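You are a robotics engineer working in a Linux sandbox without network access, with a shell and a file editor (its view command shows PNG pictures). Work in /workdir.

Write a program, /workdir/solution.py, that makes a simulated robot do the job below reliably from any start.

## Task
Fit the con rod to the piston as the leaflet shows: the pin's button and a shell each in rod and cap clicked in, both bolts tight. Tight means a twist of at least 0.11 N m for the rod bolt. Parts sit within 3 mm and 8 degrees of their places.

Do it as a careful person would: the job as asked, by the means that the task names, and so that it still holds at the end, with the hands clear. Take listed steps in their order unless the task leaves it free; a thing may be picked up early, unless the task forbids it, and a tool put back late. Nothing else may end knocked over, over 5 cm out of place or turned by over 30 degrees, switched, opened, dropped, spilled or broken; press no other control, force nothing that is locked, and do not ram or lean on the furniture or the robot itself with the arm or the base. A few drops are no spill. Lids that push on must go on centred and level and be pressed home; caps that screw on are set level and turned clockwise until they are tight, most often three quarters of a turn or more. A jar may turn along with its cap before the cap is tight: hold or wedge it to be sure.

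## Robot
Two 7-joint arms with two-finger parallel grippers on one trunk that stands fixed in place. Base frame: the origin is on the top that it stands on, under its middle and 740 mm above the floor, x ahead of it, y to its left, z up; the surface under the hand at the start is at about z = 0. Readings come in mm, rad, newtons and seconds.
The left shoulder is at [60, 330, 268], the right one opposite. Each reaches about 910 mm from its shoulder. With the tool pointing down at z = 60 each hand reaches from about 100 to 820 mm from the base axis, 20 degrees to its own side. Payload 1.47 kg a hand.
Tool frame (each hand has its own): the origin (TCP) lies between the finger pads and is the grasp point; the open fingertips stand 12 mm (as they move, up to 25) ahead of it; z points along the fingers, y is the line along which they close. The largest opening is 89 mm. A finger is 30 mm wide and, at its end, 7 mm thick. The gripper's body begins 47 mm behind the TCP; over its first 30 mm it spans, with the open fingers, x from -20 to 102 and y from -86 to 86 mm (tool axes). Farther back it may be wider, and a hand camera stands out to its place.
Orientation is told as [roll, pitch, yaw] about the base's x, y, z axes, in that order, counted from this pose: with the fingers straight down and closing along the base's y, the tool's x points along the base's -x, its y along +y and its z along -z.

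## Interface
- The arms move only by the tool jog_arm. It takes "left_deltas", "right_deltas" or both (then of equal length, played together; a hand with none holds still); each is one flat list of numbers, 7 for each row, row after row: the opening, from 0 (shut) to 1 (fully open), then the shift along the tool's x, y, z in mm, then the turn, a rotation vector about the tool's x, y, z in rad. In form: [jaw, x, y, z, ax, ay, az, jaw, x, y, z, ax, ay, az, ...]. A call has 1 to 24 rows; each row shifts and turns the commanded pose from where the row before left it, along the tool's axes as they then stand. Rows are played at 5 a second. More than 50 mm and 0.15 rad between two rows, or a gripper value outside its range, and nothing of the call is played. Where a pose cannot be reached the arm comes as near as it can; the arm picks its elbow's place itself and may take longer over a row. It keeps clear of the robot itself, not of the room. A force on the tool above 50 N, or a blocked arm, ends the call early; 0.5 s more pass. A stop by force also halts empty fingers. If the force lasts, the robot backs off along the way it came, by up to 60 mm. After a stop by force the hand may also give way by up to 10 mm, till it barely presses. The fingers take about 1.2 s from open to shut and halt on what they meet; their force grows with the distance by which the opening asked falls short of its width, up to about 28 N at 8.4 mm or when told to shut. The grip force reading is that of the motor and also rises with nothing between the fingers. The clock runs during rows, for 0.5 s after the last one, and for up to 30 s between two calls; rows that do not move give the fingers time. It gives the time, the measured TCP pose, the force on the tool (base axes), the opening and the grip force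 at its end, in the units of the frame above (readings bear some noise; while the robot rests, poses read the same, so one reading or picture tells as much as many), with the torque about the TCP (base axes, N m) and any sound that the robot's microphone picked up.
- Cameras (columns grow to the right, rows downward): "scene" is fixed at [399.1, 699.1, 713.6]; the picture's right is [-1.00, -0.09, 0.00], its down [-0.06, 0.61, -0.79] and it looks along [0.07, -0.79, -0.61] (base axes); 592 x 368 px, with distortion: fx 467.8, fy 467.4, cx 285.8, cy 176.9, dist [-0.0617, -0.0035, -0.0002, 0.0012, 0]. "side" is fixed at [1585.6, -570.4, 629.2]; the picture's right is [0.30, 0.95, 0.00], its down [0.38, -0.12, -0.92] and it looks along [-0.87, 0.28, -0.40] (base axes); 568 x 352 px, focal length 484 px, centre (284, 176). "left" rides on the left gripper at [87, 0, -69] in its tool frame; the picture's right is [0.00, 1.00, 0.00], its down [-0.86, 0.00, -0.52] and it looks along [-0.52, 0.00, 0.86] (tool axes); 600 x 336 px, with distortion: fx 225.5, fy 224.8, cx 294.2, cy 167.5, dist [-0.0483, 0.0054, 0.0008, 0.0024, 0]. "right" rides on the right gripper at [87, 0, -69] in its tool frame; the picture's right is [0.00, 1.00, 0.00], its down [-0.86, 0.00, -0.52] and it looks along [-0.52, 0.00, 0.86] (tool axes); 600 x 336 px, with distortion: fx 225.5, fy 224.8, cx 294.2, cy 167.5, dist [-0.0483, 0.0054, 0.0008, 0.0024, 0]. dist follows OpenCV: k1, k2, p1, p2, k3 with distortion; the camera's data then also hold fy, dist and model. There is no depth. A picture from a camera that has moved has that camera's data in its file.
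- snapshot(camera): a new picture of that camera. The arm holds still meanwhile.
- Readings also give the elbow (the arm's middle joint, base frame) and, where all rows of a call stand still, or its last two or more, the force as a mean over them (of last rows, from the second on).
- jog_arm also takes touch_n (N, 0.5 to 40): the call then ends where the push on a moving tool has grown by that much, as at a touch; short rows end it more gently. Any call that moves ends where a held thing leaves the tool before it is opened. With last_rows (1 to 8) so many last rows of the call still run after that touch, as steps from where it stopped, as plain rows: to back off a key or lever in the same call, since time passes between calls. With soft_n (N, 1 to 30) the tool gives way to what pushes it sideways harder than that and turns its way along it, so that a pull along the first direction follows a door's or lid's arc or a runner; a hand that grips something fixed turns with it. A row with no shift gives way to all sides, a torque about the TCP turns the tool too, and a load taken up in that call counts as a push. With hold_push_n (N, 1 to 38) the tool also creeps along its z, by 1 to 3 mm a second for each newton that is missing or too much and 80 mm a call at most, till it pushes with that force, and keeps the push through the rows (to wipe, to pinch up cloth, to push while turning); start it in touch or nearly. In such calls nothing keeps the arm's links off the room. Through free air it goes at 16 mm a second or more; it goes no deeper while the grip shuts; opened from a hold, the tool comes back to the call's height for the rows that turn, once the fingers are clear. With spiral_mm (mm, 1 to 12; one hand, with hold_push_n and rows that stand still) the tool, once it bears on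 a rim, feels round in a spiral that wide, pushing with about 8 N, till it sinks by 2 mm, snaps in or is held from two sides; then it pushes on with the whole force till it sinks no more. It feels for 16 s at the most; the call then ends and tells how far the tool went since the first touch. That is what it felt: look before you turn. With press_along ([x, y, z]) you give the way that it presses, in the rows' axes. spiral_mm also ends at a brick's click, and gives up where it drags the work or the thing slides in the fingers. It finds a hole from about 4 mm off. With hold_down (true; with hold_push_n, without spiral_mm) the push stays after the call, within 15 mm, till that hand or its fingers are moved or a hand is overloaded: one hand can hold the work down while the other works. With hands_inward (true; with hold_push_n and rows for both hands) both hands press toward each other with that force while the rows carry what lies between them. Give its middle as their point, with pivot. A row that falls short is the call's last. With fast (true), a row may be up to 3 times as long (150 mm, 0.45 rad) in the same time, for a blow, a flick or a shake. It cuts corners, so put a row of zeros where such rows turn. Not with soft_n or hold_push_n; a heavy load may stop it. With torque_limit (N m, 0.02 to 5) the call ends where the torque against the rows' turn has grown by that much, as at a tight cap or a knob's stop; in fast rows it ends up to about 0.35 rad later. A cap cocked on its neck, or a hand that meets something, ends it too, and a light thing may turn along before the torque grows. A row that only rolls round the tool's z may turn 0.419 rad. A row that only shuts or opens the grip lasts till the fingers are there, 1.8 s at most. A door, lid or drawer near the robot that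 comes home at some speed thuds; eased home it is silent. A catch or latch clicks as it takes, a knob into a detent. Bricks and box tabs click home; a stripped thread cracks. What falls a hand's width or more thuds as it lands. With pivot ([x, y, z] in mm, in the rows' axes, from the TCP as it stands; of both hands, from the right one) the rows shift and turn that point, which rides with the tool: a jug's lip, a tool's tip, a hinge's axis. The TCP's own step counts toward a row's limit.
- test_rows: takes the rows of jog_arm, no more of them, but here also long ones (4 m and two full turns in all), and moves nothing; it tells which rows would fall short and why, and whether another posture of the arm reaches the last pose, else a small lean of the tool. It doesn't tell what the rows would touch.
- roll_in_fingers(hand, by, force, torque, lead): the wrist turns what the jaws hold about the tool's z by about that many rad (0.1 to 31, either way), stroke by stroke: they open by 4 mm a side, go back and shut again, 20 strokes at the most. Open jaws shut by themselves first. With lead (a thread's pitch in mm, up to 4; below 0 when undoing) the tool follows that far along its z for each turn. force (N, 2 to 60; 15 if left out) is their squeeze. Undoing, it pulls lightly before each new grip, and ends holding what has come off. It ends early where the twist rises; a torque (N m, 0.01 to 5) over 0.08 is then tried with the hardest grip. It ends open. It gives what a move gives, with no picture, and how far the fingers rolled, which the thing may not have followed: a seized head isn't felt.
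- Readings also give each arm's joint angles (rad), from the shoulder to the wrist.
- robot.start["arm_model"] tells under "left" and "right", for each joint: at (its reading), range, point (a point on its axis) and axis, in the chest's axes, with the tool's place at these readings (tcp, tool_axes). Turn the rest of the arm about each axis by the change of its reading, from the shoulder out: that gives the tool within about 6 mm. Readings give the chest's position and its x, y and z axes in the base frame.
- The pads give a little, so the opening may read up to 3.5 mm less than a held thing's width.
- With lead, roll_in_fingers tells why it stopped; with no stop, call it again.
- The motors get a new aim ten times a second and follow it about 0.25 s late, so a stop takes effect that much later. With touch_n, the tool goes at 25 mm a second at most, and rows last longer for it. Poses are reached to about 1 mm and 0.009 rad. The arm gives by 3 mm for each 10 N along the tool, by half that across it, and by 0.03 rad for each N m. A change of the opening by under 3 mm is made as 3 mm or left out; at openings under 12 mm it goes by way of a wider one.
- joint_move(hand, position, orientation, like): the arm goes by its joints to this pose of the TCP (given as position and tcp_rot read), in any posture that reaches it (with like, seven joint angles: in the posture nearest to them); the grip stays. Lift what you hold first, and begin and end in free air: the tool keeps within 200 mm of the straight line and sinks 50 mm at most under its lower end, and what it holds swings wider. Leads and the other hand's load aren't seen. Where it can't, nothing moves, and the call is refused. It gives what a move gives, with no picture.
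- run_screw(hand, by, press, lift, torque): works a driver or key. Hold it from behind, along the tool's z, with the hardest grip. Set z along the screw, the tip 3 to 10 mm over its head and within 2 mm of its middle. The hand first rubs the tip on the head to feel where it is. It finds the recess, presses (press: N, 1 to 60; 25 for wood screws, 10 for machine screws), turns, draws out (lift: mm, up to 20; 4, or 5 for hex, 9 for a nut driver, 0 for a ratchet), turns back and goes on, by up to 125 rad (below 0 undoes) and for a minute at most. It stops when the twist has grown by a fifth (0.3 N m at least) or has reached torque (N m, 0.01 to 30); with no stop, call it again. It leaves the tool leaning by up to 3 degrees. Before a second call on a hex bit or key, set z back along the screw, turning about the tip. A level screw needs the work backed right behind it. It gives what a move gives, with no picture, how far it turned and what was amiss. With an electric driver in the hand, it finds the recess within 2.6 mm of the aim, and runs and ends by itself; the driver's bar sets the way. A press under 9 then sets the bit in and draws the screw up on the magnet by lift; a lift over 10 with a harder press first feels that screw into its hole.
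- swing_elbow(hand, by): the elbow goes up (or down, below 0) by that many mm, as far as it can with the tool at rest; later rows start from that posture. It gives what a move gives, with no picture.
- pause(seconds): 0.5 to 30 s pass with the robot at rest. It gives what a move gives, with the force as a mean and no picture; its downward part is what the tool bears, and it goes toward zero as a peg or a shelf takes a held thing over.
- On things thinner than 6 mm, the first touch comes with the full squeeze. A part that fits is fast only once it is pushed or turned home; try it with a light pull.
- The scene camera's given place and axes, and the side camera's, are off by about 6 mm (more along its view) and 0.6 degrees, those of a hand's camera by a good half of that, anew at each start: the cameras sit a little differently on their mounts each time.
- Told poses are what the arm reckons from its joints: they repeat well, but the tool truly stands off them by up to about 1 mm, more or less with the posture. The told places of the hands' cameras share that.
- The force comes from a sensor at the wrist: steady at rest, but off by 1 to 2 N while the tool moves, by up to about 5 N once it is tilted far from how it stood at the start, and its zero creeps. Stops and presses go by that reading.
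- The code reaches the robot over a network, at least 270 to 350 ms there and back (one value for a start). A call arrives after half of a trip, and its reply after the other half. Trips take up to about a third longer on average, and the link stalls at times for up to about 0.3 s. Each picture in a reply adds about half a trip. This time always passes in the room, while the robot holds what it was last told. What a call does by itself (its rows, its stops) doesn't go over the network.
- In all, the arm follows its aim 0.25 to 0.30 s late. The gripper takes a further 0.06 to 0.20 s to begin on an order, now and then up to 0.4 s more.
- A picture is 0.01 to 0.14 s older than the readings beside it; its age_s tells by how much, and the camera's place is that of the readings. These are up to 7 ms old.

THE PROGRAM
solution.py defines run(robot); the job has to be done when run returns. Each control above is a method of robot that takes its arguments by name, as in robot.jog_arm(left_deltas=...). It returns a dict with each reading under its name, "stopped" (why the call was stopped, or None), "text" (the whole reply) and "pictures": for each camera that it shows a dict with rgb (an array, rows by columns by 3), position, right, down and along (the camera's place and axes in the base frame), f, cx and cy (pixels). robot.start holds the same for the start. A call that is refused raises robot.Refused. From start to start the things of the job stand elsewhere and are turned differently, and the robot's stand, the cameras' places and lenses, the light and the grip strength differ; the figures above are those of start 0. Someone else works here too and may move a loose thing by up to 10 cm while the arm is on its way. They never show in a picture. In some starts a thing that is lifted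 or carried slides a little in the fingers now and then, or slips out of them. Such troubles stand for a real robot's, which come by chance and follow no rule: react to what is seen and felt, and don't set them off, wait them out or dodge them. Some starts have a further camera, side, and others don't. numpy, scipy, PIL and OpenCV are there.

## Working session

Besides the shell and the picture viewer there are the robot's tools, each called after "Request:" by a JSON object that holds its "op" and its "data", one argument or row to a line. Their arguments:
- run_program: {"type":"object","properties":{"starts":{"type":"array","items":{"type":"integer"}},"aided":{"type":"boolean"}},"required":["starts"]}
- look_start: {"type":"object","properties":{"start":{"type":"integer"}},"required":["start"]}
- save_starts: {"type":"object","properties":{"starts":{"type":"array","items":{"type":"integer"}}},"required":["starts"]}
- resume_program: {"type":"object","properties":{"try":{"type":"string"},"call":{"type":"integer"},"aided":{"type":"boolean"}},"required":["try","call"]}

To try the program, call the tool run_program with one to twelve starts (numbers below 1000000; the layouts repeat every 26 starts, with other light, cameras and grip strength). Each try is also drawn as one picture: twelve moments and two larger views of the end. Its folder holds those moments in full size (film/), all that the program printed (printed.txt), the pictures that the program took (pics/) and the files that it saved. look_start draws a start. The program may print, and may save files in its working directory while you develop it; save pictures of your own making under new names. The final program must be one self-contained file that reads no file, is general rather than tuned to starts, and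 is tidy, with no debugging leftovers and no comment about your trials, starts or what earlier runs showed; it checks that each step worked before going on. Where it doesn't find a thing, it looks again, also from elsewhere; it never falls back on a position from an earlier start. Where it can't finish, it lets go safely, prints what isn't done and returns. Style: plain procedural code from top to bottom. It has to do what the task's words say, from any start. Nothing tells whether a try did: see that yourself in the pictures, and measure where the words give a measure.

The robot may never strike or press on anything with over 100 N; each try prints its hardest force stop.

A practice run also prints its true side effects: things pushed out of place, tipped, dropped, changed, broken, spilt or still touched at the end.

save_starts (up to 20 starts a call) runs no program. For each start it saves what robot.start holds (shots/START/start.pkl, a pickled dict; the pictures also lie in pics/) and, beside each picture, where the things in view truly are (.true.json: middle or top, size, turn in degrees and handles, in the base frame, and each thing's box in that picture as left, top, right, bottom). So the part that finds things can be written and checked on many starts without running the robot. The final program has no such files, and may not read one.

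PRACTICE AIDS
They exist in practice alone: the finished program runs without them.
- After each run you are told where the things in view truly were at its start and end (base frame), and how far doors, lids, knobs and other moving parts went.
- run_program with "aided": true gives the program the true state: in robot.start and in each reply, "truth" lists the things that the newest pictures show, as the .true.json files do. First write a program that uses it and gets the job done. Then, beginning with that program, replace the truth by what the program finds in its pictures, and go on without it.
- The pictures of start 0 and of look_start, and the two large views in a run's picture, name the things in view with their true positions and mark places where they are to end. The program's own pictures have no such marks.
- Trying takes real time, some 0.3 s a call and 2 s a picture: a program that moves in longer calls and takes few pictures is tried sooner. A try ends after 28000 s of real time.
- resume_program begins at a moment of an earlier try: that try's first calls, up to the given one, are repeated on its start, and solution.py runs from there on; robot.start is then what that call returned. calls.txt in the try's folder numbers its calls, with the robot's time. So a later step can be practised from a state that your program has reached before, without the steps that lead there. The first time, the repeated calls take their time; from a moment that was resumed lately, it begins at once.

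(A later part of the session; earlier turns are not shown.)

```bash
cd /workdir; ls; wc -l src/* dev.py exp.py tools/*
```

```text
base.py
dev.py
exp.py
exp_lib.py
pics
runs
shots
solution.py
src
start0
tools
v
  168 src/10_kin.py
  146 src/20_world.py
  190 src/30_motion.py
   52 src/50_grasp.py
   52 dev.py
   25 exp.py
   24 tools/dry.py
   51 tools/meas.py
   21 tools/mont.py
   11 tools/vw.py
  740 total
```

```bash
cd /workdir; cat src/10_kin.py src/20_world.py
```

```text
import numpy as np
import cv2
from scipy.spatial.transform import Rotation
from scipy.spatial.distance import cdist
from scipy import ndimage

# ----------------------------------------------------------------------------------------------
# Geometry helpers. Poses are 4 x 4 matrices, lengths are in mm.
# ----------------------------------------------------------------------------------------------
EX, EY, EZ = np.eye(3)
DOWN = np.diag([-1.0, 1.0, -1.0])
HANDS = ("left", "right")
OTHER = {"left": "right", "right": "left"}
rad = np.radians
norm = np.linalg.norm


def unit(v):
    v = np.asarray(v, float)
    return v / np.maximum(norm(v, axis=-1, keepdims=True), 1e-12)


def rot(vector):
    return Rotation.from_rotvec(np.asarray(vector, float)).as_matrix()


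def rotvec(R):
    return Rotation.from_matrix(R).as_rotvec()


def frame(p=(0, 0, 0), R=None):
    T = np.eye(4)
    T[:3, 3] = p
    if R is not None:
        T[:3, :3] = R
    return T


def shift(x=0.0, y=0.0, z=0.0):
    return frame((x, y, z))


def turn(axis, angle):
    return frame(R=rot(unit(axis) * angle))


def inv(T):
    return frame(-T[:3, :3].T @ T[:3, 3], T[:3, :3].T)


def apply(T, points):
    return np.asarray(points, float) @ T[:3, :3].T + T[:3, 3]


def moved(T, offset):
    return frame(T[:3, 3] + offset, T[:3, :3])


def axes(z, y):
    """The rotation with this z axis whose y axis lies nearest to y."""
    z = unit(z)
    x = unit(np.cross(y, z))
    return np.stack([x, np.cross(z, x), z], axis=1)


def heading(angle):
    return np.array([np.cos(angle), np.sin(angle), 0.0])


def gap_between(A, B):
    return norm(A[:3, 3] - B[:3, 3]), norm(rotvec(A[:3, :3].T @ B[:3, :3]))


def blend(A, B, s):
    R = A[:3, :3] @ rot(s * rotvec(A[:3, :3].T @ B[:3, :3]))
    return frame((1 - s) * A[:3, 3] + s * B[:3, 3], R)


# ----------------------------------------------------------------------------------------------
# Arm kinematics. Joint vectors are in the right arm's sense; MIRROR converts the left arm's.
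# ----------------------------------------------------------------------------------------------
MIRROR = {"left": np.array([-1.0, 1, -1, 1, -1, 1, -1]), "right": np.ones(7)}
SHOULDER = {"left": np.array([60.0, 330, 268]), "right": np.array([60.0, -330, 268])}
UPPER_ARM = np.array([52.5, 0, 293.0])
FOREARM = np.array([-77.5, 0, 342.5])
WRIST = np.array([-76.0, 0, 246.8])
FLANGE_TO_TOOL = np.diag([-1.0, -1.0, 1.0])
Q_LOW = np.array([-3.054, -2.024, -3.054, -0.052, -3.054, -1.658, -3.054])
Q_HIGH = np.array([3.054, 2.059, 3.054, 3.159, 3.054, 3.106, 3.054])


def about(axis, angles):
    """Rotations about y (axis 1) or z (axis 2) for an array of angles."""
    c, s = np.cos(angles), np.sin(angles)
    R = np.zeros(np.shape(angles) + (3, 3))
    i, j = (2, 0) if axis == 1 else (0, 1)
    R[..., axis, axis] = 1
    R[..., i, i] = R[..., j, j] = c
    R[..., i, j], R[..., j, i] = -s, s
    return R


def links(hand, q):
    """Rotations and origins of the seven links for joint vectors q (n x 7); the last is the tool."""
    R, Rs = np.eye(3), []
    for i, axis in enumerate((2, 1, 2, 1, 2, 1, 2)):
        R = R @ about(axis, q[:, i])
        Rs.append(R)
    Rs[6] = Rs[6] @ FLANGE_TO_TOOL
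    shoulder = np.broadcast_to(SHOULDER[hand], (len(q), 3))
    elbow = shoulder + Rs[2] @ UPPER_ARM
    wrist = elbow + Rs[3] @ FOREARM
    return Rs, [shoulder, shoulder, shoulder, elbow, wrist, wrist, wrist + Rs[5] @ WRIST]


def tool_pose(hand, q):
    Rs, ps = links(hand, np.asarray(q)[None])
    return frame(ps[6][0], Rs[6][0])


def postures(hand, T, count=48):
    """All joint vectors that reach the tool pose T, sampled over the last joint."""
    q7 = np.linspace(Q_LOW[6] + 0.05, Q_HIGH[6] - 0.05, count)
    R6 = T[:3, :3] @ FLANGE_TO_TOOL @ about(2, -q7)
    reach = T[:3, 3] - R6 @ WRIST - SHOULDER[hand]
    a, b = norm(UPPER_ARM), norm(FOREARM)
    bend = (norm(reach, axis=1) ** 2 - a * a - b * b) / (2 * a * b)
    straight = np.arctan2(UPPER_ARM[0], UPPER_ARM[2]) - np.arctan2(FOREARM[0], FOREARM[2])
    q4 = straight + np.arccos(np.clip(bend, -1, 1))
    local = unit(UPPER_ARM + about(1, q4) @ FOREARM)
    lean = q4 - np.arctan2(local[:, 0], local[:, 2])
    w, y6 = unit(reach), R6[:, :, 1]
    along = np.sum(w * y6, axis=1)
    e1 = unit(y6 - along[:, None] * w)
    c = -along / np.tan(lean) / np.sqrt(np.maximum(1 - along ** 2, 1e-12))
    valid = (np.abs(bend) < 1) & (np.abs(c) < 1)
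    found = []
    for side in (1, -1):
        n = c[:, None] * e1 + side * np.sqrt(np.maximum(1 - c * c, 0))[:, None] * np.cross(w, e1)
        R3 = np.stack([n, np.cross(w, n), w], axis=2) @ about(1, lean - q4)
        R56 = np.swapaxes(R3 @ about(1, q4), 1, 2) @ R6
        q5 = np.arctan2(-R56[:, 0, 1], R56[:, 1, 1])
        q6 = np.arctan2(-R56[:, 2, 0], R56[:, 2, 2])
        for s in (1, -1):
            q1 = np.arctan2(s * R3[:, 1, 2], s * R3[:, 0, 2])
            q2 = s * np.arccos(np.clip(R3[:, 2, 2], -1, 1))
            q3 = np.arctan2(s * R3[:, 2, 1], -s * R3[:, 2, 0])
            found.append(np.stack([q1, q2, q3, q4, q5, q6, q7], axis=1)[valid])
    q = np.concatenate(found)
    return q[joint_room(q) > 0.03]


def joint_room(q):
    return np.minimum(q - Q_LOW, Q_HIGH - q).min(axis=-1)


def follow(hand, q, T):
    """Where the joints q (n x 7) go when the tool is led to a nearby pose T by the least motion."""
    for _ in range(3):
        Rs, ps = links(hand, q)
        spin = np.stack([Rs[i][:, :, a] for i, a in enumerate((2, 1, 2, 1, 2, 1, 2))], axis=1)
        arm = ps[6][:, None] - np.stack(ps, axis=1)
        J = np.swapaxes(np.concatenate([np.cross(spin, arm) / 300, spin], axis=2), 1, 2)
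        twist = 0.5 * np.cross(Rs[6], T[:3, :3][None], axis=1).sum(axis=2)
        error = np.concatenate([(T[:3, 3] - ps[6]) / 300, twist], axis=1)
        step = np.linalg.solve(J @ np.swapaxes(J, 1, 2) + 1e-4 * np.eye(6), error[:, :, None])
        q = q + (np.swapaxes(J, 1, 2) @ step)[:, :, 0]
    return q, norm(error, axis=1) < 0.004


# ----------------------------------------------------------------------------------------------
# What the arms must keep clear of. An obstacle is an upright rounded box: (pose, half size, radius).
# ----------------------------------------------------------------------------------------------
S = {}  # everything that is known about the robot and the bench during a run


def block(T, low, high):
    low, high = np.array(low, float), np.array(high, float)
    return T @ frame((low + high) / 2), np.abs(high - low) / 2, 0.0


def drum(T, radius, low, high):
    return T @ shift(z=(low + high) / 2), np.array([0, 0, (high - low) / 2]), float(radius)


def robot_obstacles():
    world, mast = np.eye(4), shift(-8, 0, 100) @ turn(EY, rad(-13))
    found = {"mast": [drum(world, 46, 0, 48), drum(world, 36, 48, 88), block(world, (-92, -24, 84), (72, 24, 110)),
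                      drum(mast, 22, 0, 900), block(mast, (-60, -90, 640), (70, 90, 900))]}
    for hand in HANDS:
        foot = frame(SHOULDER[hand] * [1, 1, 0])
        found[hand + " pedestal"] = [drum(foot, 65, 0, 14), drum(foot, 47, 0, 215), block(foot, (-95, -15, 20), (0, 15, 60))]
    return found


def bench_obstacles(F):
    """The fixture and what is fixed to the bench with it; F is the fixture's pose."""
    posts = [block(F, (-96, -56, 0), (96, 56, 16))]
    for s in (-1, 1):
        posts += [block(F, (s * 55, -15.5, 0), (s * 71, 15.5, 170)), block(F, (s * 30, -15.5, 162), (s * 60, 15.5, 170)),
                  block(F, (s * 32, -18, 170), (s * 72, 18, 182.5))]
    piston = [drum(F, 49, 0, 22), drum(F, 42, 0, 37), block(F, (-30, -33, 0), (30, 45, 70)),
              block(F, (-42, -32, 0), (-27, 32, 78)), block(F, (27, -32, 0), (42, 32, 78))]
    holders = [block(F, (164, -94, 0), (196, -66, 22)), block(F, (180, 35, 0), (322, 65, 5)),
               drum(F @ shift(197, 50), 11, 0, 18), drum(F @ shift(250, 50), 10, 0, 40), drum(F @ shift(300, 50), 10, 0, 40),
               block(F, (-432, 32, 0), (-277, 48, 14))]
    return {"posts": posts, "piston": piston, "holders": holders, "wall": [block(F, (-1500, 535, -10), (1500, 700, 1500))]}


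def distances(points, obstacles):
    """Signed distance from each point (... x 3) to the nearest of the obstacles."""
    flat = points.reshape(-1, 3).astype(np.float32)
    nearest = np.full(len(flat), 200.0, np.float32)
    low, high = flat.min(axis=0), flat.max(axis=0)
    for T, half, radius in obstacles:
        span = np.abs(T[:3, :3]) @ (half + [radius, radius, 0]) + 110
        if np.any(T[:3, 3] - span > high) or np.any(T[:3, 3] + span < low):
            continue
        x, y, z = np.abs(T[:3, :3].T.astype(np.float32) @ (flat - T[:3, 3].astype(np.float32)).T) - half[:, None].astype(np.float32)
        side = np.hypot(np.maximum(x, 0), np.maximum(y, 0)) + np.minimum(np.maximum(x, y), 0) - radius
        nearest = np.minimum(nearest, np.hypot(np.maximum(side, 0), np.maximum(z, 0)) + np.minimum(np.maximum(side, z), 0))
    return nearest.reshape(points.shape[:-1])


def obstacles(skip=()):
    return [solid for name, solids in S["obstacles"].items() if name not in skip for solid in solids]


def tip(gap):
    """How far the fingertips stand ahead of the TCP at this opening."""
    return -30 + np.sqrt(55.0 ** 2 - (gap / 2 - 8.9) ** 2)


def gripper_balls(gap):
    """Balls (x, y, z, radius) in the tool frame that cover the gripper and its camera."""
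    y, z = gap / 2, tip(gap)
    elbow = np.array([np.interp(gap, (0, 24, 89), (39, 49, 73)), np.interp(gap, (0, 24, 89), (-45, -50, -68))])
    joint = np.array([y + 11, z - 46])
    balls = []
    for s in (-1, 1):
        balls += [(x, s * (y + 3.2), z - d, 3.2) for x in (-12, -4, 4, 12) for d in (3, 10, 18, 26, 35)]
        balls += [(x, s * (y + 8), z - d, 4) for x in (-6, 6) for d in (14, 23, 32)]
        balls += [(x, s * joint[0], joint[1], 8) for x in (-8, 8)]
        balls += [(0, s * p[0], p[1], 10) for p in (elbow, (2 * elbow + joint) / 3, (elbow + 2 * joint) / 3)]
        balls += [(x, s * 38, -60, 17) for x in (-5, 15)] + [(4, s * 27, -88, 31), (2, s * 18, -122, 37)]
        balls += [(-44, s * 9, d, 16) for d in (-92, -112)] + [(x, s * 7, d, 15) for x, d in ((88, -88), (96, -79))]
    balls += [(5, s * 12, -70, 26) for s in (-1, 1)]
    return np.array(balls + [(48, 0, -114, 10), (66, 0, -102, 10), (0, 0, -160, 41)], float)


ARM_BALLS = np.array([(0, 0, 0, -10, 54), (0, 0, 62, 0, 54), (1, 0, 55, 75, 56), (1, 0, 5, 135, 56), (2, 15, 0, 220, 54),
                      (3, 0, 40, 0, 56), (3, 0, -40, 0, 56), (3, -50, 0, 40, 58), (3, -77, 0, 105, 48), (3, -77, 0, 165, 45),
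                      (4, 0, 0, -115, 46), (4, 0, 0, -60, 52), (5, 0, 22, 0, 46), (5, 0, -22, 0, 46), (5, -40, 0, 5, 46),
                      (5, -76, 0, 0, 44), (5, -76, 0, 45, 41)], float)


def arm_balls(hand, q):
    """Centres of the balls that cover the arm at joint vectors q, and the tool's rotations and places."""
    Rs, ps = links(hand, q)
    side = np.array([1, MIRROR[hand][0], 1])
    return np.stack([ps[int(b[0])] + Rs[int(b[0])] @ (b[1:4] * side) for b in ARM_BALLS], axis=1), Rs[6], ps[6]


def whole_arm(hand):
    """Balls that cover an arm as it stands, with its gripper and what that holds."""
    centres, R, p = arm_balls(hand, joints(hand)[None])
    tool = tool_balls(hand)
    return np.concatenate([np.c_[centres[0], ARM_BALLS[:, 4]], np.c_[tool[:, :3] @ R[0].T + p[0], tool[:, 3]]])


def tool_balls(hand):
    """A coarse cover of the gripper as it is, with its load."""
    balls = gripper_balls(reading(hand, "finger_gap"))
    fingers = [(0, s * (reading(hand, "finger_gap") / 2 + 4), z, 19) for s in (-1, 1) for z in (12, -12)]
    return np.concatenate([balls[balls[:, 3] >= 10], fingers, S["load"][hand]])


def apart(centres, radii, balls):
    """Least gap between sets of balls (n x m x 3, m) and other balls (k x 4), for each of the n sets."""
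    gaps = cdist(centres.reshape(-1, 3), balls[:, :3]) - balls[:, 3]
    return (gaps.min(axis=1).reshape(centres.shape[:2]) - radii).min(axis=1)


def arm_room(hand, q, other=None):
    """Clearance of the links at joint vectors q from the bench, the rest of the robot and each other."""
    centres, R, p = arm_balls(hand, q)
    radii = ARM_BALLS[:, 4]
    room = np.minimum(distances(centres, obstacles([hand + " pedestal"])), centres[:, :, 2]) - radii
    room[:, :2] += 30
    own = distances(centres[:, 7:], S["obstacles"][hand + " pedestal"]) - radii[7:]
    hand_balls = np.array([(0, 0, 0, 35), (0, 25, -70, 42), (0, -25, -70, 42), (0, 0, -130, 50), (92, 0, -83, 24)], float)
    far = np.concatenate([centres[:, 10:], p[:, None] + hand_balls[:, :3] @ np.swapaxes(R, 1, 2)], axis=1)
    gaps = norm(far[:, :, None] - centres[:, None, :12], axis=3) - np.r_[radii[10:], hand_balls[:, 3]][:, None] - radii[:12]
    folded = np.minimum(gaps[:, :, :4].min(axis=(1, 2)), gaps[:, 7:, 4:].min(axis=(1, 2))) + 8
    room = np.minimum(np.minimum(room.min(axis=1), own.min(axis=1)), folded)
    return room if other is None else np.minimum(room, apart(centres, radii, other))


def tool_room(poses, balls, skip=(), other=None):
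    """Clearance of balls that ride on the tool at these poses: from obstacles, and from the bench top."""
    poses = np.asarray(poses)
    centres = poses[:, None, :3, 3] + balls[:, :3] @ np.swapaxes(poses[:, :3, :3], 1, 2)
    room = (distances(centres, obstacles(skip)) - balls[:, 3]).min(axis=1)
    if other is not None:
        room = np.minimum(room, apart(centres, balls[:, 3], other))
    return room, (centres[:, :, 2] - balls[:, 3]).min(axis=1)


def reading(hand, name):
    return S["reply"][hand + "_" + name]


def joints(hand):
    return np.array(reading(hand, "joint angles")) * MIRROR[hand]
```

```bash
cd /workdir; cat src/30_motion.py src/50_grasp.py dev.py exp.py
```

```text
# ----------------------------------------------------------------------------------------------
# Moving the arms
# ----------------------------------------------------------------------------------------------
FULL_GAP = 89.0
RANDOM = np.random.default_rng(0)


class Trouble(Exception):
    """A step did not work and has to be looked at again."""


def pose(hand):
    return frame(reading(hand, "position"), Rotation.from_euler("xyz", reading(hand, "tcp_rot")).as_matrix() @ DOWN)


def force(hand):
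    return np.array(reading(hand, "contact_force"))


def call(name, **given):
    S["reply"] = getattr(S["robot"], name)(**given)
    return S["reply"]


def rest(seconds=0.5):
    call("pause", seconds=seconds)


def commanded(hand):
    """The pose that the hand was last told, or the measured one if a stop has changed that."""
    aim, now = S["aim"][hand], pose(hand)
    off, askew = gap_between(aim, now)
    return frame(aim[:3, 3] if off < 1.0 else now[:3, 3], aim[:3, :3] if askew < 0.011 else now[:3, :3])


def rows_between(hand, A, B, step, twist=0.12):
    distance, angle = gap_between(A, B)
    count = max(1, int(np.ceil(max(distance / step, angle / twist))))
    stations = [blend(A, B, s) for s in np.linspace(0, 1, count + 1)]
    steps = [inv(a) @ b for a, b in zip(stations, stations[1:])]
    return [np.r_[S["jaw"][hand], D[:3, 3], rotvec(D[:3, :3])] for D in steps]


def play(hand, rows, **options):
    """Plays rows and tells why they stopped, or None."""
    for first in range(0, len(rows), 24):
        stopped = call("jog_arm", **{hand + "_deltas": np.ravel(rows[first:first + 24]).tolist()}, **options)["stopped"]
        if stopped:
            S["aim"][hand] = pose(hand)
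            return stopped
    return None


def line(hand, *poses, step=20.0, **options):
    """Leads the tool straight through the poses and tells why it stopped, or None."""
    path = [commanded(hand), *poses]
    S["aim"][hand] = poses[-1]
    return play(hand, [row for A, B in zip(path, path[1:]) for row in rows_between(hand, A, B, step)], **options)


def glide(hand, *poses, step=20.0):
    """A straight move through free air, which has to arrive."""
    stopped = line(hand, *poses, step=step)
    if stopped or gap_between(pose(hand), poses[-1])[0] > 4:
        raise Trouble(f"the {hand} hand did not arrive ({stopped})")


def settle(hand, T, point=(0, 0, 0)):
    """Trims the hand's place until a point that rides on it stands where the pose T puts it."""
    for _ in range(2):
        error = apply(T, point) - apply(pose(hand), point)
        if not 0.35 < norm(error) < 4:
            return
        play(hand, [np.r_[S["jaw"][hand], error @ T[:3, :3], 0, 0, 0]])


def set_gap(hand, gap):
    """Drives the fingers to an opening and gives the opening that they came to."""
    S["jaw"][hand] = float(np.clip(gap / FULL_GAP, 0, 1))
    play(hand, [np.r_[S["jaw"][hand], np.zeros(6)]] * 2)
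    return reading(hand, "finger_gap")


def dense(poses, step, twist):
    found = [poses[0]]
    for A, B in zip(poses, poses[1:]):
        distance, angle = gap_between(A, B)
        count = max(1, int(np.ceil(max(distance / step, angle / twist))))
        found += [blend(A, B, s) for s in np.linspace(0, 1, count + 1)[1:]]
    return found


def course(hand, poses, start=None):
    """Costs and postures at the first pose from which the arm can lead the tool through all of them, best first."""
    other = S["parked"][OTHER[hand]]
    first = q = postures(hand, poses[0], 72) if start is None else start[None]
    cost = np.zeros(len(q))
    for T in dense(poses, 45, 0.25):
        if not len(q):
            break
        q, arrived = follow(hand, q, T)
        room, free = arm_room(hand, q, other), joint_room(q)
        strain = (2 * np.maximum(1 - room / 40, 0) ** 2 + 2 * np.maximum(1 - free / 0.45, 0) ** 2
                  + 3 * np.maximum(1.0 - q[:, 3], 0) + 3 * np.maximum(0.35 - np.abs(np.sin(q[:, 5])), 0)
                  + np.maximum(1 - (links(hand, q)[1][3][:, 2] - 200) / 250, 0))
        good = arrived & (room > 0) & (free > 0.06)
        first, q, cost = first[good], q[good], np.maximum(cost, strain)[good]
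    cost = cost + 0.04 * np.abs(first - joints(hand)).sum(axis=1)
    order = np.argsort(cost)
    return cost[order], first[order]


def joint_path(hand, goal):
    """Joint vectors that lead from where the arm stands to the goal with room to spare, or None."""
    other, balls = whole_arm(OTHER[hand]), tool_balls(hand)

    def rooms(q):
        Rs, ps = links(hand, q)
        poses = np.tile(np.eye(4), (len(q), 1, 1))
        poses[:, :3, :3], poses[:, :3, 3] = Rs[6], ps[6]
        return arm_room(hand, q, other), np.minimum(*tool_room(poses, balls, other=other)), ps[6]

    ends = np.array([joints(hand), goal])
    arm_ends, tool_ends, places = rooms(ends)

    def reach(a, b):
        """The share of the way from a to b that is free."""
        shares = np.linspace(0, 1, int(np.abs(b - a).max() / 0.035) + 2)
        q = a + shares[:, None] * (b - a)
        arm, tool, place = rooms(q)
        bad = arm < np.minimum((arm_ends - 1 + 10 * np.abs(q[:, None] - ends).max(axis=2)).min(axis=1), 12)
        bad |= tool < np.minimum((tool_ends - 2 + 0.2 * cdist(place, places)).min(axis=1), 35)
        return shares[max(bad.argmax() - 3, 0)] if bad.any() else 1.0

    trees = [[[q]] for q in ends]
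    for tree in trees:
        for _ in range(4):
            q = tree[-1][-1]
            raised, arrived = follow(hand, q[None], moved(tool_pose(hand, q), 60 * EZ))
            if arrived[0] and joint_room(raised[0]) > 0.03 and reach(q, raised[0]) == 1:
                tree.append(tree[-1] + [raised[0]])
    path = next((a + b[::-1] for a in trees[0] for b in trees[1] if reach(a[-1], b[-1]) == 1), None)
    for attempt in range(500):
        if path:
            break
        aim = ends[0] + RANDOM.uniform() * (ends[1] - ends[0]) + RANDOM.normal(size=7) * (0.5 + attempt / 200)
        aim, grown = np.clip(aim, Q_LOW + 0.1, Q_HIGH - 0.1), {}
        for side in (attempt % 2, 1 - attempt % 2):
            branch = min(trees[side], key=lambda b: norm(b[-1] - aim))
            share = reach(branch[-1], aim)
            if share == 0:
                break
            aim = branch[-1] + share * (aim - branch[-1])
            grown[side] = branch + [aim]
            trees[side].append(grown[side])
        if len(grown) == 2 and share == 1:
            path = grown[0] + grown[1][-2::-1]
    short = path and [path[0]]
    while path and len(path) > 1:
        path = path[next(i for i in range(len(path) - 1, 0, -1) if i == 1 or reach(path[0], path[i]) == 1):]
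        short.append(path[0])
    return short


def swing(hand, a, b, depth=0):
    """One straight stretch in joint space, in pieces that the robot takes as they are."""
    places = links(hand, a + np.linspace(0, 1, 9)[:, None] * (b - a))[1][6]
    bulge = norm(places - np.linspace(places[0], places[-1], 9), axis=1).max()
    if np.abs(b - a).max() < 2.0 and bulge < 110 and places[:, 2].min() > min(places[0, 2], places[-1, 2]) - 25:
        T = tool_pose(hand, b)
        try:
            call("joint_move", hand=hand, position=T[:3, 3].tolist(), like=(b * MIRROR[hand]).tolist(),
                 orientation=Rotation.from_matrix(T[:3, :3] @ DOWN).as_euler("xyz").tolist())
            S["aim"][hand] = T
            return not S["reply"]["stopped"] and np.abs(joints(hand) - b).max() < 0.45
        except S["robot"].Refused:
            if depth >= 2:
                return False
    return swing(hand, a, (a + b) / 2, depth + 1) and swing(hand, (a + b) / 2, b, depth + 1)


def go(hand, choices):
    """Takes the arm through free air to the first of these postures that it finds a way to."""
    for goal in choices[:12:3]:
        path = joint_path(hand, goal)
        if path and all(swing(hand, a, b) for a, b in zip(path, path[1:]) if np.abs(b - a).max() > 0.004):
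            return
    raise Trouble(f"the {hand} arm found no way")


# ----------------------------------------------------------------------------------------------
# Choosing a hand and a hold
# ----------------------------------------------------------------------------------------------
def holds(point, closing, lead, depth, width, tilts, margin=8.0):
    """Ways to hold a part: dicts with its pose in the tool frame.

    The fingers close along `closing` on `width`, and come at `point` along `lead`, tilted about the closing
    axis. Their foremost edge or corner ends `depth` beyond that point. All this is in the part's frame."""
    found = []
    for tilt in tilts:
        for side in (1, -1):
            R = axes(rot(closing * rad(tilt)) @ lead, side * closing)
            way = lead @ R
            share = np.clip(way[0] / 0.35, -1, 1)
            corner = np.array([13 * share, 0, tip(width) - 2])
            ahead = 2 + 13 * abs(way[0]) * (1 - abs(share))
            tool = frame(np.asarray(point) + lead * (depth - ahead) - R @ corner, R)
            found.append({"part": inv(tool), "width": width, "open": min(width + 2 * margin, FULL_GAP), "tilt": tilt, "cost": 0.0})
    return found


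def spins(count):
    return [turn(EZ, a) for a in np.arange(count) * 2 * np.pi / count]


def passage(poses, gaps, skip, hand=None):
    """A cost for leading the gripper through the poses with these openings; infinite if it does not fit."""
    stations = dense(poses, 12, 0.1)
    balls = np.concatenate([gripper_balls(gap) for gap in gaps])
    fingers = balls[:, 3] < 5
    near, low = tool_room(stations, balls[fingers], skip)
    wide, body_low = tool_room(stations, balls[~fingers], skip, hand and S["parked"][OTHER[hand]])
    own = distances(np.asarray(stations)[:, None, :3, 3] + balls[:, :3] @ np.swapaxes(np.asarray(stations)[:, :3, :3], 1, 2),
                    sum(robot_obstacles().values(), [])) - balls[:, 3]
    wide = min(wide.min(), body_low.min(), own.min() - 5)
    if near.min() < 0.5 or low.min() < 0.8 or wide < 1.5:
        return np.inf
    return 1.5 * max(1 - near.min() / 6, 0) ** 2 + 2.5 * max(1 - wide / 18, 0) ** 2


def cheapest(hand, options):
    """The best of options (dicts with poses and a cost) for this arm, with its postures, or None."""
    best = None
    for option in sorted(options, key=lambda o: o["cost"]):
        if option["cost"] + 0.3 >= (best["cost"] if best else np.inf):
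            break
        cost, q = course(hand, option["poses"])
        if len(q) and (not best or option["cost"] + cost[0] < best["cost"]):
            best = {**option, "cost": option["cost"] + cost[0], "postures": q, "hand": hand}
    return best

# ---------------- development helpers (not part of the final program)
import time,pickle
np.set_printoptions(precision=2,suppress=True,linewidth=170)
CAM_NOM=frame([87.,0,-69],Rotation.from_matrix(np.array([[0,1,0],[-0.8555,0,-0.5179],[-0.5179,0,0.8555]]).T).as_matrix())
def tr(name,r=None): return [t for t in (r or S['reply']).get('truth',[]) if name in t['name']]
def show(name,tag=''):
    for t in tr(name): print('   TRUTH',tag,t['name'],apply(inv(S['F']),t['centre']).round(1),'yaw',t['yaw'],'tilt',t['tilt'])
def st(h,tag=''):
    print('  ',tag,'pos',apply(inv(S['F']),pose(h)[:3,3]).round(1),'f',(force(h)@S['F'][:3,:3]).round(1),'gap',reading(h,'finger_gap'),'t',S['reply']['clock'],'|',S['reply']['stopped'],'|',[l for l in S['reply']['text'].split('\n') if not l.startswith(('clock','left_','right_','chest','left joints','right joints','stopped'))])
def xinit(robot,F=None):
    S.update(robot=robot,reply=robot.start,load={h:np.zeros((0,4)) for h in HANDS})
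    S['jaw']={h:(reading(h,'finger_gap')/89 if reading(h,'finger_force')<5 else 0.0) for h in HANDS}
    S['aim']={h:pose(h) for h in HANDS}
    S['F']=F if F is not None else frame([382.3,-183.8,0],rot(EZ*rad(135)))
    S['obstacles']={**robot_obstacles(),**bench_obstacles(S['F'])}
    S['obstacles']['leaflet']=[block(frame([357,-551,0],rot(EZ*rad(137))),(-210,-97,0),(210,97,265))]
    S['parked']={h:whole_arm(h) for h in HANDS}
def goto(h,*poses):
    S['parked']={k:whole_arm(k) for k in HANDS}
    c,q=course(h,list(poses))
    if not len(q): raise Trouble('no posture')
    go(h,q)
def xsnap(cam,tag=''):
    r=S['robot'].snapshot(camera=cam); S['n']=S.get('n',0)+1
    if 'truth' in r: S['reply']={**S['reply'],'truth':r['truth']}
    pickle.dump(dict(pic=r['pictures'][cam],tag=tag,cam=cam,pose={h:pose(h) for h in HANDS},gap={h:reading(h,'finger_gap') for h in HANDS},truth=r.get('truth')),open('s%03d_%s.pkl'%(S['n'],tag),'wb'))
def xcam(tg,az,el,d,flip=False):
    a,e=rad(az),rad(el); hz=heading(a); dirv=hz*np.cos(e)+EZ*np.sin(e); up=EZ*np.cos(e)-hz*np.sin(e)
    return frame(np.array(tg)+dirv*d,axes(-dirv,-up if flip else up))@inv(CAM_NOM)
def choose(hs,Ts,Gs,pre,skip=(),hands=HANDS):
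    best=None; S['parked']={k:whole_arm(k) for k in HANDS}
    for H in hs:
        picks=[];places=[]
        for T in Ts:
            P=T@inv(H['part'])
            if P[2,2]>-0.25: continue
            poses=[P@shift(z=-80),P,moved(P,70*EZ)]
            picks.append(dict(poses=poses,cost=passage(poses,(H['open'],),skip)+0.5*(1+P[2,2])))
        for G in Gs:
            P=G@inv(H['part'])
            if P[2,2]>0.05: continue
            poses=[moved(P,o) for o in pre]+[P]
            places.append(dict(poses=poses,cost=passage(poses,(H['width']+6,),skip)+0.5*(1+P[2,2])))
        for h in hands:
            a=cheapest(h,picks); b=a and cheapest(h,places)
            if b and (not best or a['cost']+b['cost']<best[0]): best=(a['cost']+b['cost'],h,H,a,b)
    print('choose',best and (round(best[0],2),best[1],best[2]['tilt'],best[2]['part'][:3,3]))
    return best[1:]
def xpick(h,H,a,tag):
    go(h,a['postures']); xsnap(h,tag+'_look'); set_gap(h,H['open']); glide(h,a['poses'][1]); settle(h,a['poses'][1]); st(h,'at part')
    set_gap(h,0); st(h,'shut'); glide(h,a['poses'][2]); st(h,'lifted'); xsnap(h,tag+'_held')
def run(robot):
    xinit(robot); F=S['F']; V=F[:3,1]; t0=time.time()
    goto('left',frame([350,350,400],DOWN))
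    d=heading(rad(38-90)); T=frame(np.array([558,-296,12.])+79*d,axes(d,-EZ))
    hs=holds((0,0,-78),EX,EY,9.5,24,(-30,-40,-50))
    G=F@shift(z=194)
    h,H,a,b=choose(hs,[T],[G,G@turn(EZ,np.pi)],[130*EZ,45*EZ],hands=('right',)); print(time.time()-t0)
    xpick(h,H,a,'rod'); show('con rod')
    S['load'][h]=np.c_[apply(H['part'],[(0,0,-140),(0,0,-100),(0,0,-60),(-25,0,-15),(25,0,-15)]),[22,20,20,28,28]]
    go(h,b['postures']); xsnap(h,'rod_over'); show('con rod'); st(h)
    glide(h,b['poses'][1]); settle(h,b['poses'][1]); xsnap(h,'rod_pre'); show('con rod'); st(h)
    line(h,moved(b['poses'][2],-4*EZ),step=4,touch_n=6); st(h,'down'); show('con rod'); xsnap(h,'rod_in')
    print('want',apply(inv(F),b['poses'][2][:3,3]))
    set_gap(h,34); st(h,'open'); show('con rod'); glide(h,pose(h)@shift(z=-70)); S['load'][h]=np.zeros((0,4)); xsnap(h,'rod_done'); show('con rod'); show('piston')
    S['obstacles']['rod']=[block(G,(-16,-12,-158),(16,12,-25)),block(G,(-43,-12,-33),(43,12,0))]
    goto(h,frame([350,-420,420],DOWN))
    h='left'
    goto(h,xcam(apply(F,(0,-33,54)),45,50,150)); xsnap(h,'bore')
    T=F@frame((180,-80,26),axes(EY,EZ)); G=F@frame((0,-23,54),axes(EY,EZ))
    hs=holds((0,0,-40),EX,-EY,11,24,(-25,25))
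    h,H,a,b=choose(hs,[T],[G],[-60*V+100*EZ,-45*V],skip=('holders',),hands=('left',))
    xpick(h,H,a,'pin'); show('gudgeon')
    go(h,b['postures']); glide(h,b['poses'][1]); settle(h,b['poses'][1]); xsnap(h,'pin_pre'); show('gudgeon'); st(h)
    line(h,b['poses'][2],step=3,touch_n=6); st(h,'in'); xsnap(h,'pin_in'); show('gudgeon'); show('piston'); show('con rod')
    print('want',apply(inv(F),b['poses'][2][:3,3]),time.time()-t0)
```

```bash
cd /workdir; cat tools/vw.py tools/meas.py tools/mont.py tools/dry.py; ls runs/008; cat runs/008/printed.txt; tail -5 runs/008/calls.txt
```

```text
import sys,pickle,glob,cv2,numpy as np,os
sys.path.insert(0,os.path.dirname(__file__))
from mont import mont
# vw.py out cols scale [c=..] [g=gamma] pkls
out=sys.argv[1]; cols=int(sys.argv[2]); scale=float(sys.argv[3]); fs=sys.argv[4:]; crop=None; g=1
while fs[0][1]=='=':
    if fs[0][0]=='c': crop=[int(x) for x in fs[0][2:].split(',')]
    if fs[0][0]=='g': g=float(fs[0][2:])
    fs=fs[1:]
ims=[(255*(pickle.load(open(f,'rb'))['pic']['rgb'][:,:,::-1]/255.)**g).astype(np.uint8) for f in fs]
mont(ims,out,cols,scale,crop,[os.path.basename(f)[:-4] for f in fs])
import pickle,json,sys,os
exec(open('/workdir/src/10_kin.py').read())
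np.set_printoptions(precision=2,suppress=True,linewidth=170)
def load(f):
    if f.endswith('.pkl'): return pickle.load(open(f,'rb'))
    p={k:(np.array(v) if isinstance(v,list) else v) for k,v in json.load(open(f[:-4]+'.json')).items()}
    p['rgb']=cv2.imread(f)[:,:,::-1].copy(); return dict(pic=p,cam=f[:-4].split('_')[-1])
def camT(p): return frame(p['position'],Rotation.from_matrix(np.stack([p['right'],p['down'],p['along']],1)).as_matrix())
def proj(p,P,T=None):
    T=camT(p) if T is None else T
    c=(np.asarray(P,float)-T[:3,3])@T[:3,:3]; x=c[...,0]/c[...,2]; y=c[...,1]/c[...,2]
    k1,k2,p1,p2,k3=p.get('dist',np.zeros(5)); r=x*x+y*y; g=1+r*(k1+r*(k2+r*k3))
    return np.stack([p['f']*(x*g+2*p1*x*y+p2*(r+2*x*x))+p['cx'],p.get('fy',p['f'])*(y*g+p1*(r+2*y*y)+2*p2*x*y)+p['cy']],-1)
def rect(p,T,xr,yr,s=6,g=0.7,grid=10,C=None):
    xs=np.arange(xr[0],xr[1],1/s); ys=np.arange(yr[1],yr[0],-1/s)
    G=np.stack(list(np.meshgrid(xs,ys))+[np.zeros((len(ys),len(xs)))],-1)
    uv=proj(p,apply(T,G),C).astype(np.float32)
    im=cv2.remap(p['rgb'],uv[...,0],uv[...,1],cv2.INTER_CUBIC)[:,:,::-1]
    im=(255*(im/255.)**g).astype(np.uint8).copy()
    for x in range(int(np.ceil(xr[0]/grid))*grid,int(xr[1])+1,grid):
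        for y in range(int(np.ceil(yr[0]/grid))*grid,int(yr[1])+1,grid):
            cv2.drawMarker(im,(int(round((x-xr[0])*s)),int(round((yr[1]-y)*s))),(0,0,255) if x==0 or y==0 else (0,255,255),0,5,1)
            if x==int(np.ceil(xr[0]/grid))*grid: cv2.putText(im,str(y),(2,int((yr[1]-y)*s)+4),0,0.35,(255,0,255),1)
        cv2.putText(im,str(x),(int((x-xr[0])*s)-8,im.shape[0]-3),0,0.35,(255,0,255),1)
    return im
def hcat(ims):
    h=max(i.shape[0] for i in ims); return np.hstack([np.pad(i,((0,h-i.shape[0]),(0,3),(0,0))) for i in ims])
def vcat(ims):
    w=max(i.shape[1] for i in ims); return np.vstack([np.pad(i,((0,3),(0,w-i.shape[1]),(0,0))) for i in ims])
def plane(o,x,y): return frame(o,np.stack([x,y,np.cross(x,y)],1))
from scipy.optimize import least_squares
def vec2T(x): return frame(x[:3],rot(x[3:6]))
def screw_obs(p,F,C=np.eye(4)):
    out=[]
    g=p['rgb'].astype(float).min(2)
    for i,(sx,sy) in enumerate([(1,1),(1,-1),(-1,1),(-1,-1)]):
        P=apply(F,[sx*75,sy*40,10]); T=camT(p)@C
        dist=(P-T[:3,3])@T[:3,2]
        if dist<30: continue
        uv=proj(p,P,T); r=int(14*p['f']/dist)+2
        x,y=int(round(uv[0])),int(round(uv[1]))
        if x-r<0 or y-r<0 or x+r>=g.shape[1] or y+r>=g.shape[0]: continue
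        w=g[y-r:y+r+1,x-r:x+r+1]; m=ndimage.binary_fill_holes(w>150)
        lab,n=ndimage.label(m)
        if n==0: continue
        a=ndimage.sum(m,lab,range(1,n+1)); k=a.argmax()+1; m=lab==k
        if m[0].any() or m[-1].any() or m[:,0].any() or m[:,-1].any(): continue
        cz=abs(unit(P-T[:3,3])[2]); ca=unit(P-T[:3,3])@T[:3,2]
        area=m.sum()*(dist/p['f'])**2*ca/cz
        cy,cx=ndimage.center_of_mass(m); out.append((i,np.array([cx+x-r,cy+y-r]),area))
    return out
import sys, cv2, numpy as np
def mont(files, out, cols=2, scale=1.0, crop=None, labels=None):
    ims=[]
    for i,f in enumerate(files):
        im=cv2.imread(f) if isinstance(f,str) else f
        if crop: im=im[crop[1]:crop[3],crop[0]:crop[2]]
        im=cv2.resize(im,None,fx=scale,fy=scale,interpolation=cv2.INTER_CUBIC if scale>1 else cv2.INTER_AREA)
        lab=labels[i] if labels else (f[-26:] if isinstance(f,str) else str(i))
        cv2.putText(im,lab,(3,13),0,0.45,(0,255,255),1)
        ims.append(im)
    h=max(i.shape[0] for i in ims); w=max(i.shape[1] for i in ims)
    rows=(len(ims)+cols-1)//cols
    M=np.zeros((h*rows,w*cols,3),np.uint8)
    for k,im in enumerate(ims):
        M[(k//cols)*h:(k//cols)*h+im.shape[0],(k%cols)*w:(k%cols)*w+im.shape[1]]=im
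    cv2.imwrite(out,M)
if __name__=='__main__':
    out=sys.argv[1]; cols=int(sys.argv[2]); scale=float(sys.argv[3])
    fs=sys.argv[4:]; crop=None
    if fs[0].startswith('c='): crop=[int(x) for x in fs[0][2:].split(',')]; fs=fs[1:]
    mont(fs,out,cols,scale,crop)
# kinematic dry run of solution.py against a fake robot
import runpy,pickle,sys,numpy as np
g=runpy.run_path('/workdir/solution.py')
class Fake:
    class Refused(Exception): pass
    def __init__(s,n):
        s.start=pickle.load(open(f'/workdir/shots/{n}/start.pkl','rb')); s.q={h:np.array(s.start[h+'_joint angles'])*g['MIRROR'][h] for h in g['HANDS']}; s.gap={h:88.8 for h in g['HANDS']}
    def rep(s):
        r=dict(stopped=None,text='',clock=0)
        for h,q in s.q.items():
            T=g['tool_pose'](h,q); r.update({h+'_position':T[:3,3].tolist(),h+'_tcp_rot':g['Rotation'].from_matrix(T[:3,:3]@g['DOWN']).as_euler('xyz').tolist(),h+'_joint angles':(q*g['MIRROR'][h]).tolist(),h+'_finger_gap':s.gap[h],h+'_finger_force':0,h+'_contact_force':[0,0,0],h+'_ft_torque':[0,0,0]})
        return r
    def joint_move(s,hand,like,**k): s.q[hand]=np.array(like)*g['MIRROR'][hand]; return s.rep()
    def pause(s,**k): return s.rep()
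    def roll_in_fingers(s,**k): return s.rep()
    def snapshot(s,camera): return dict(pictures={camera:s.start['pictures'][camera]})
    def jog_arm(s,**k):
        for h in s.q:
            T=g['tool_pose'](h,s.q[h])
            for r in np.reshape(k.get(h+'_deltas',[]),(-1,7)):
                T=T@g['frame'](r[1:4],g['rot'](r[4:])); s.q[h]=g['follow'](h,s.q[h][None],T)[0][0]; s.gap[h]=max(r[0]*89,12)
        return s.rep()
import os; os.makedirs('/tmp/dry',exist_ok=True); os.chdir('/tmp/dry')
g['run'](Fake(int(sys.argv[1])))ls: cannot access 'runs/008': No such file or directory
cat: runs/008/printed.txt: No such file or directory
tail: cannot open 'runs/008/calls.txt' for reading: No such file or directory
```

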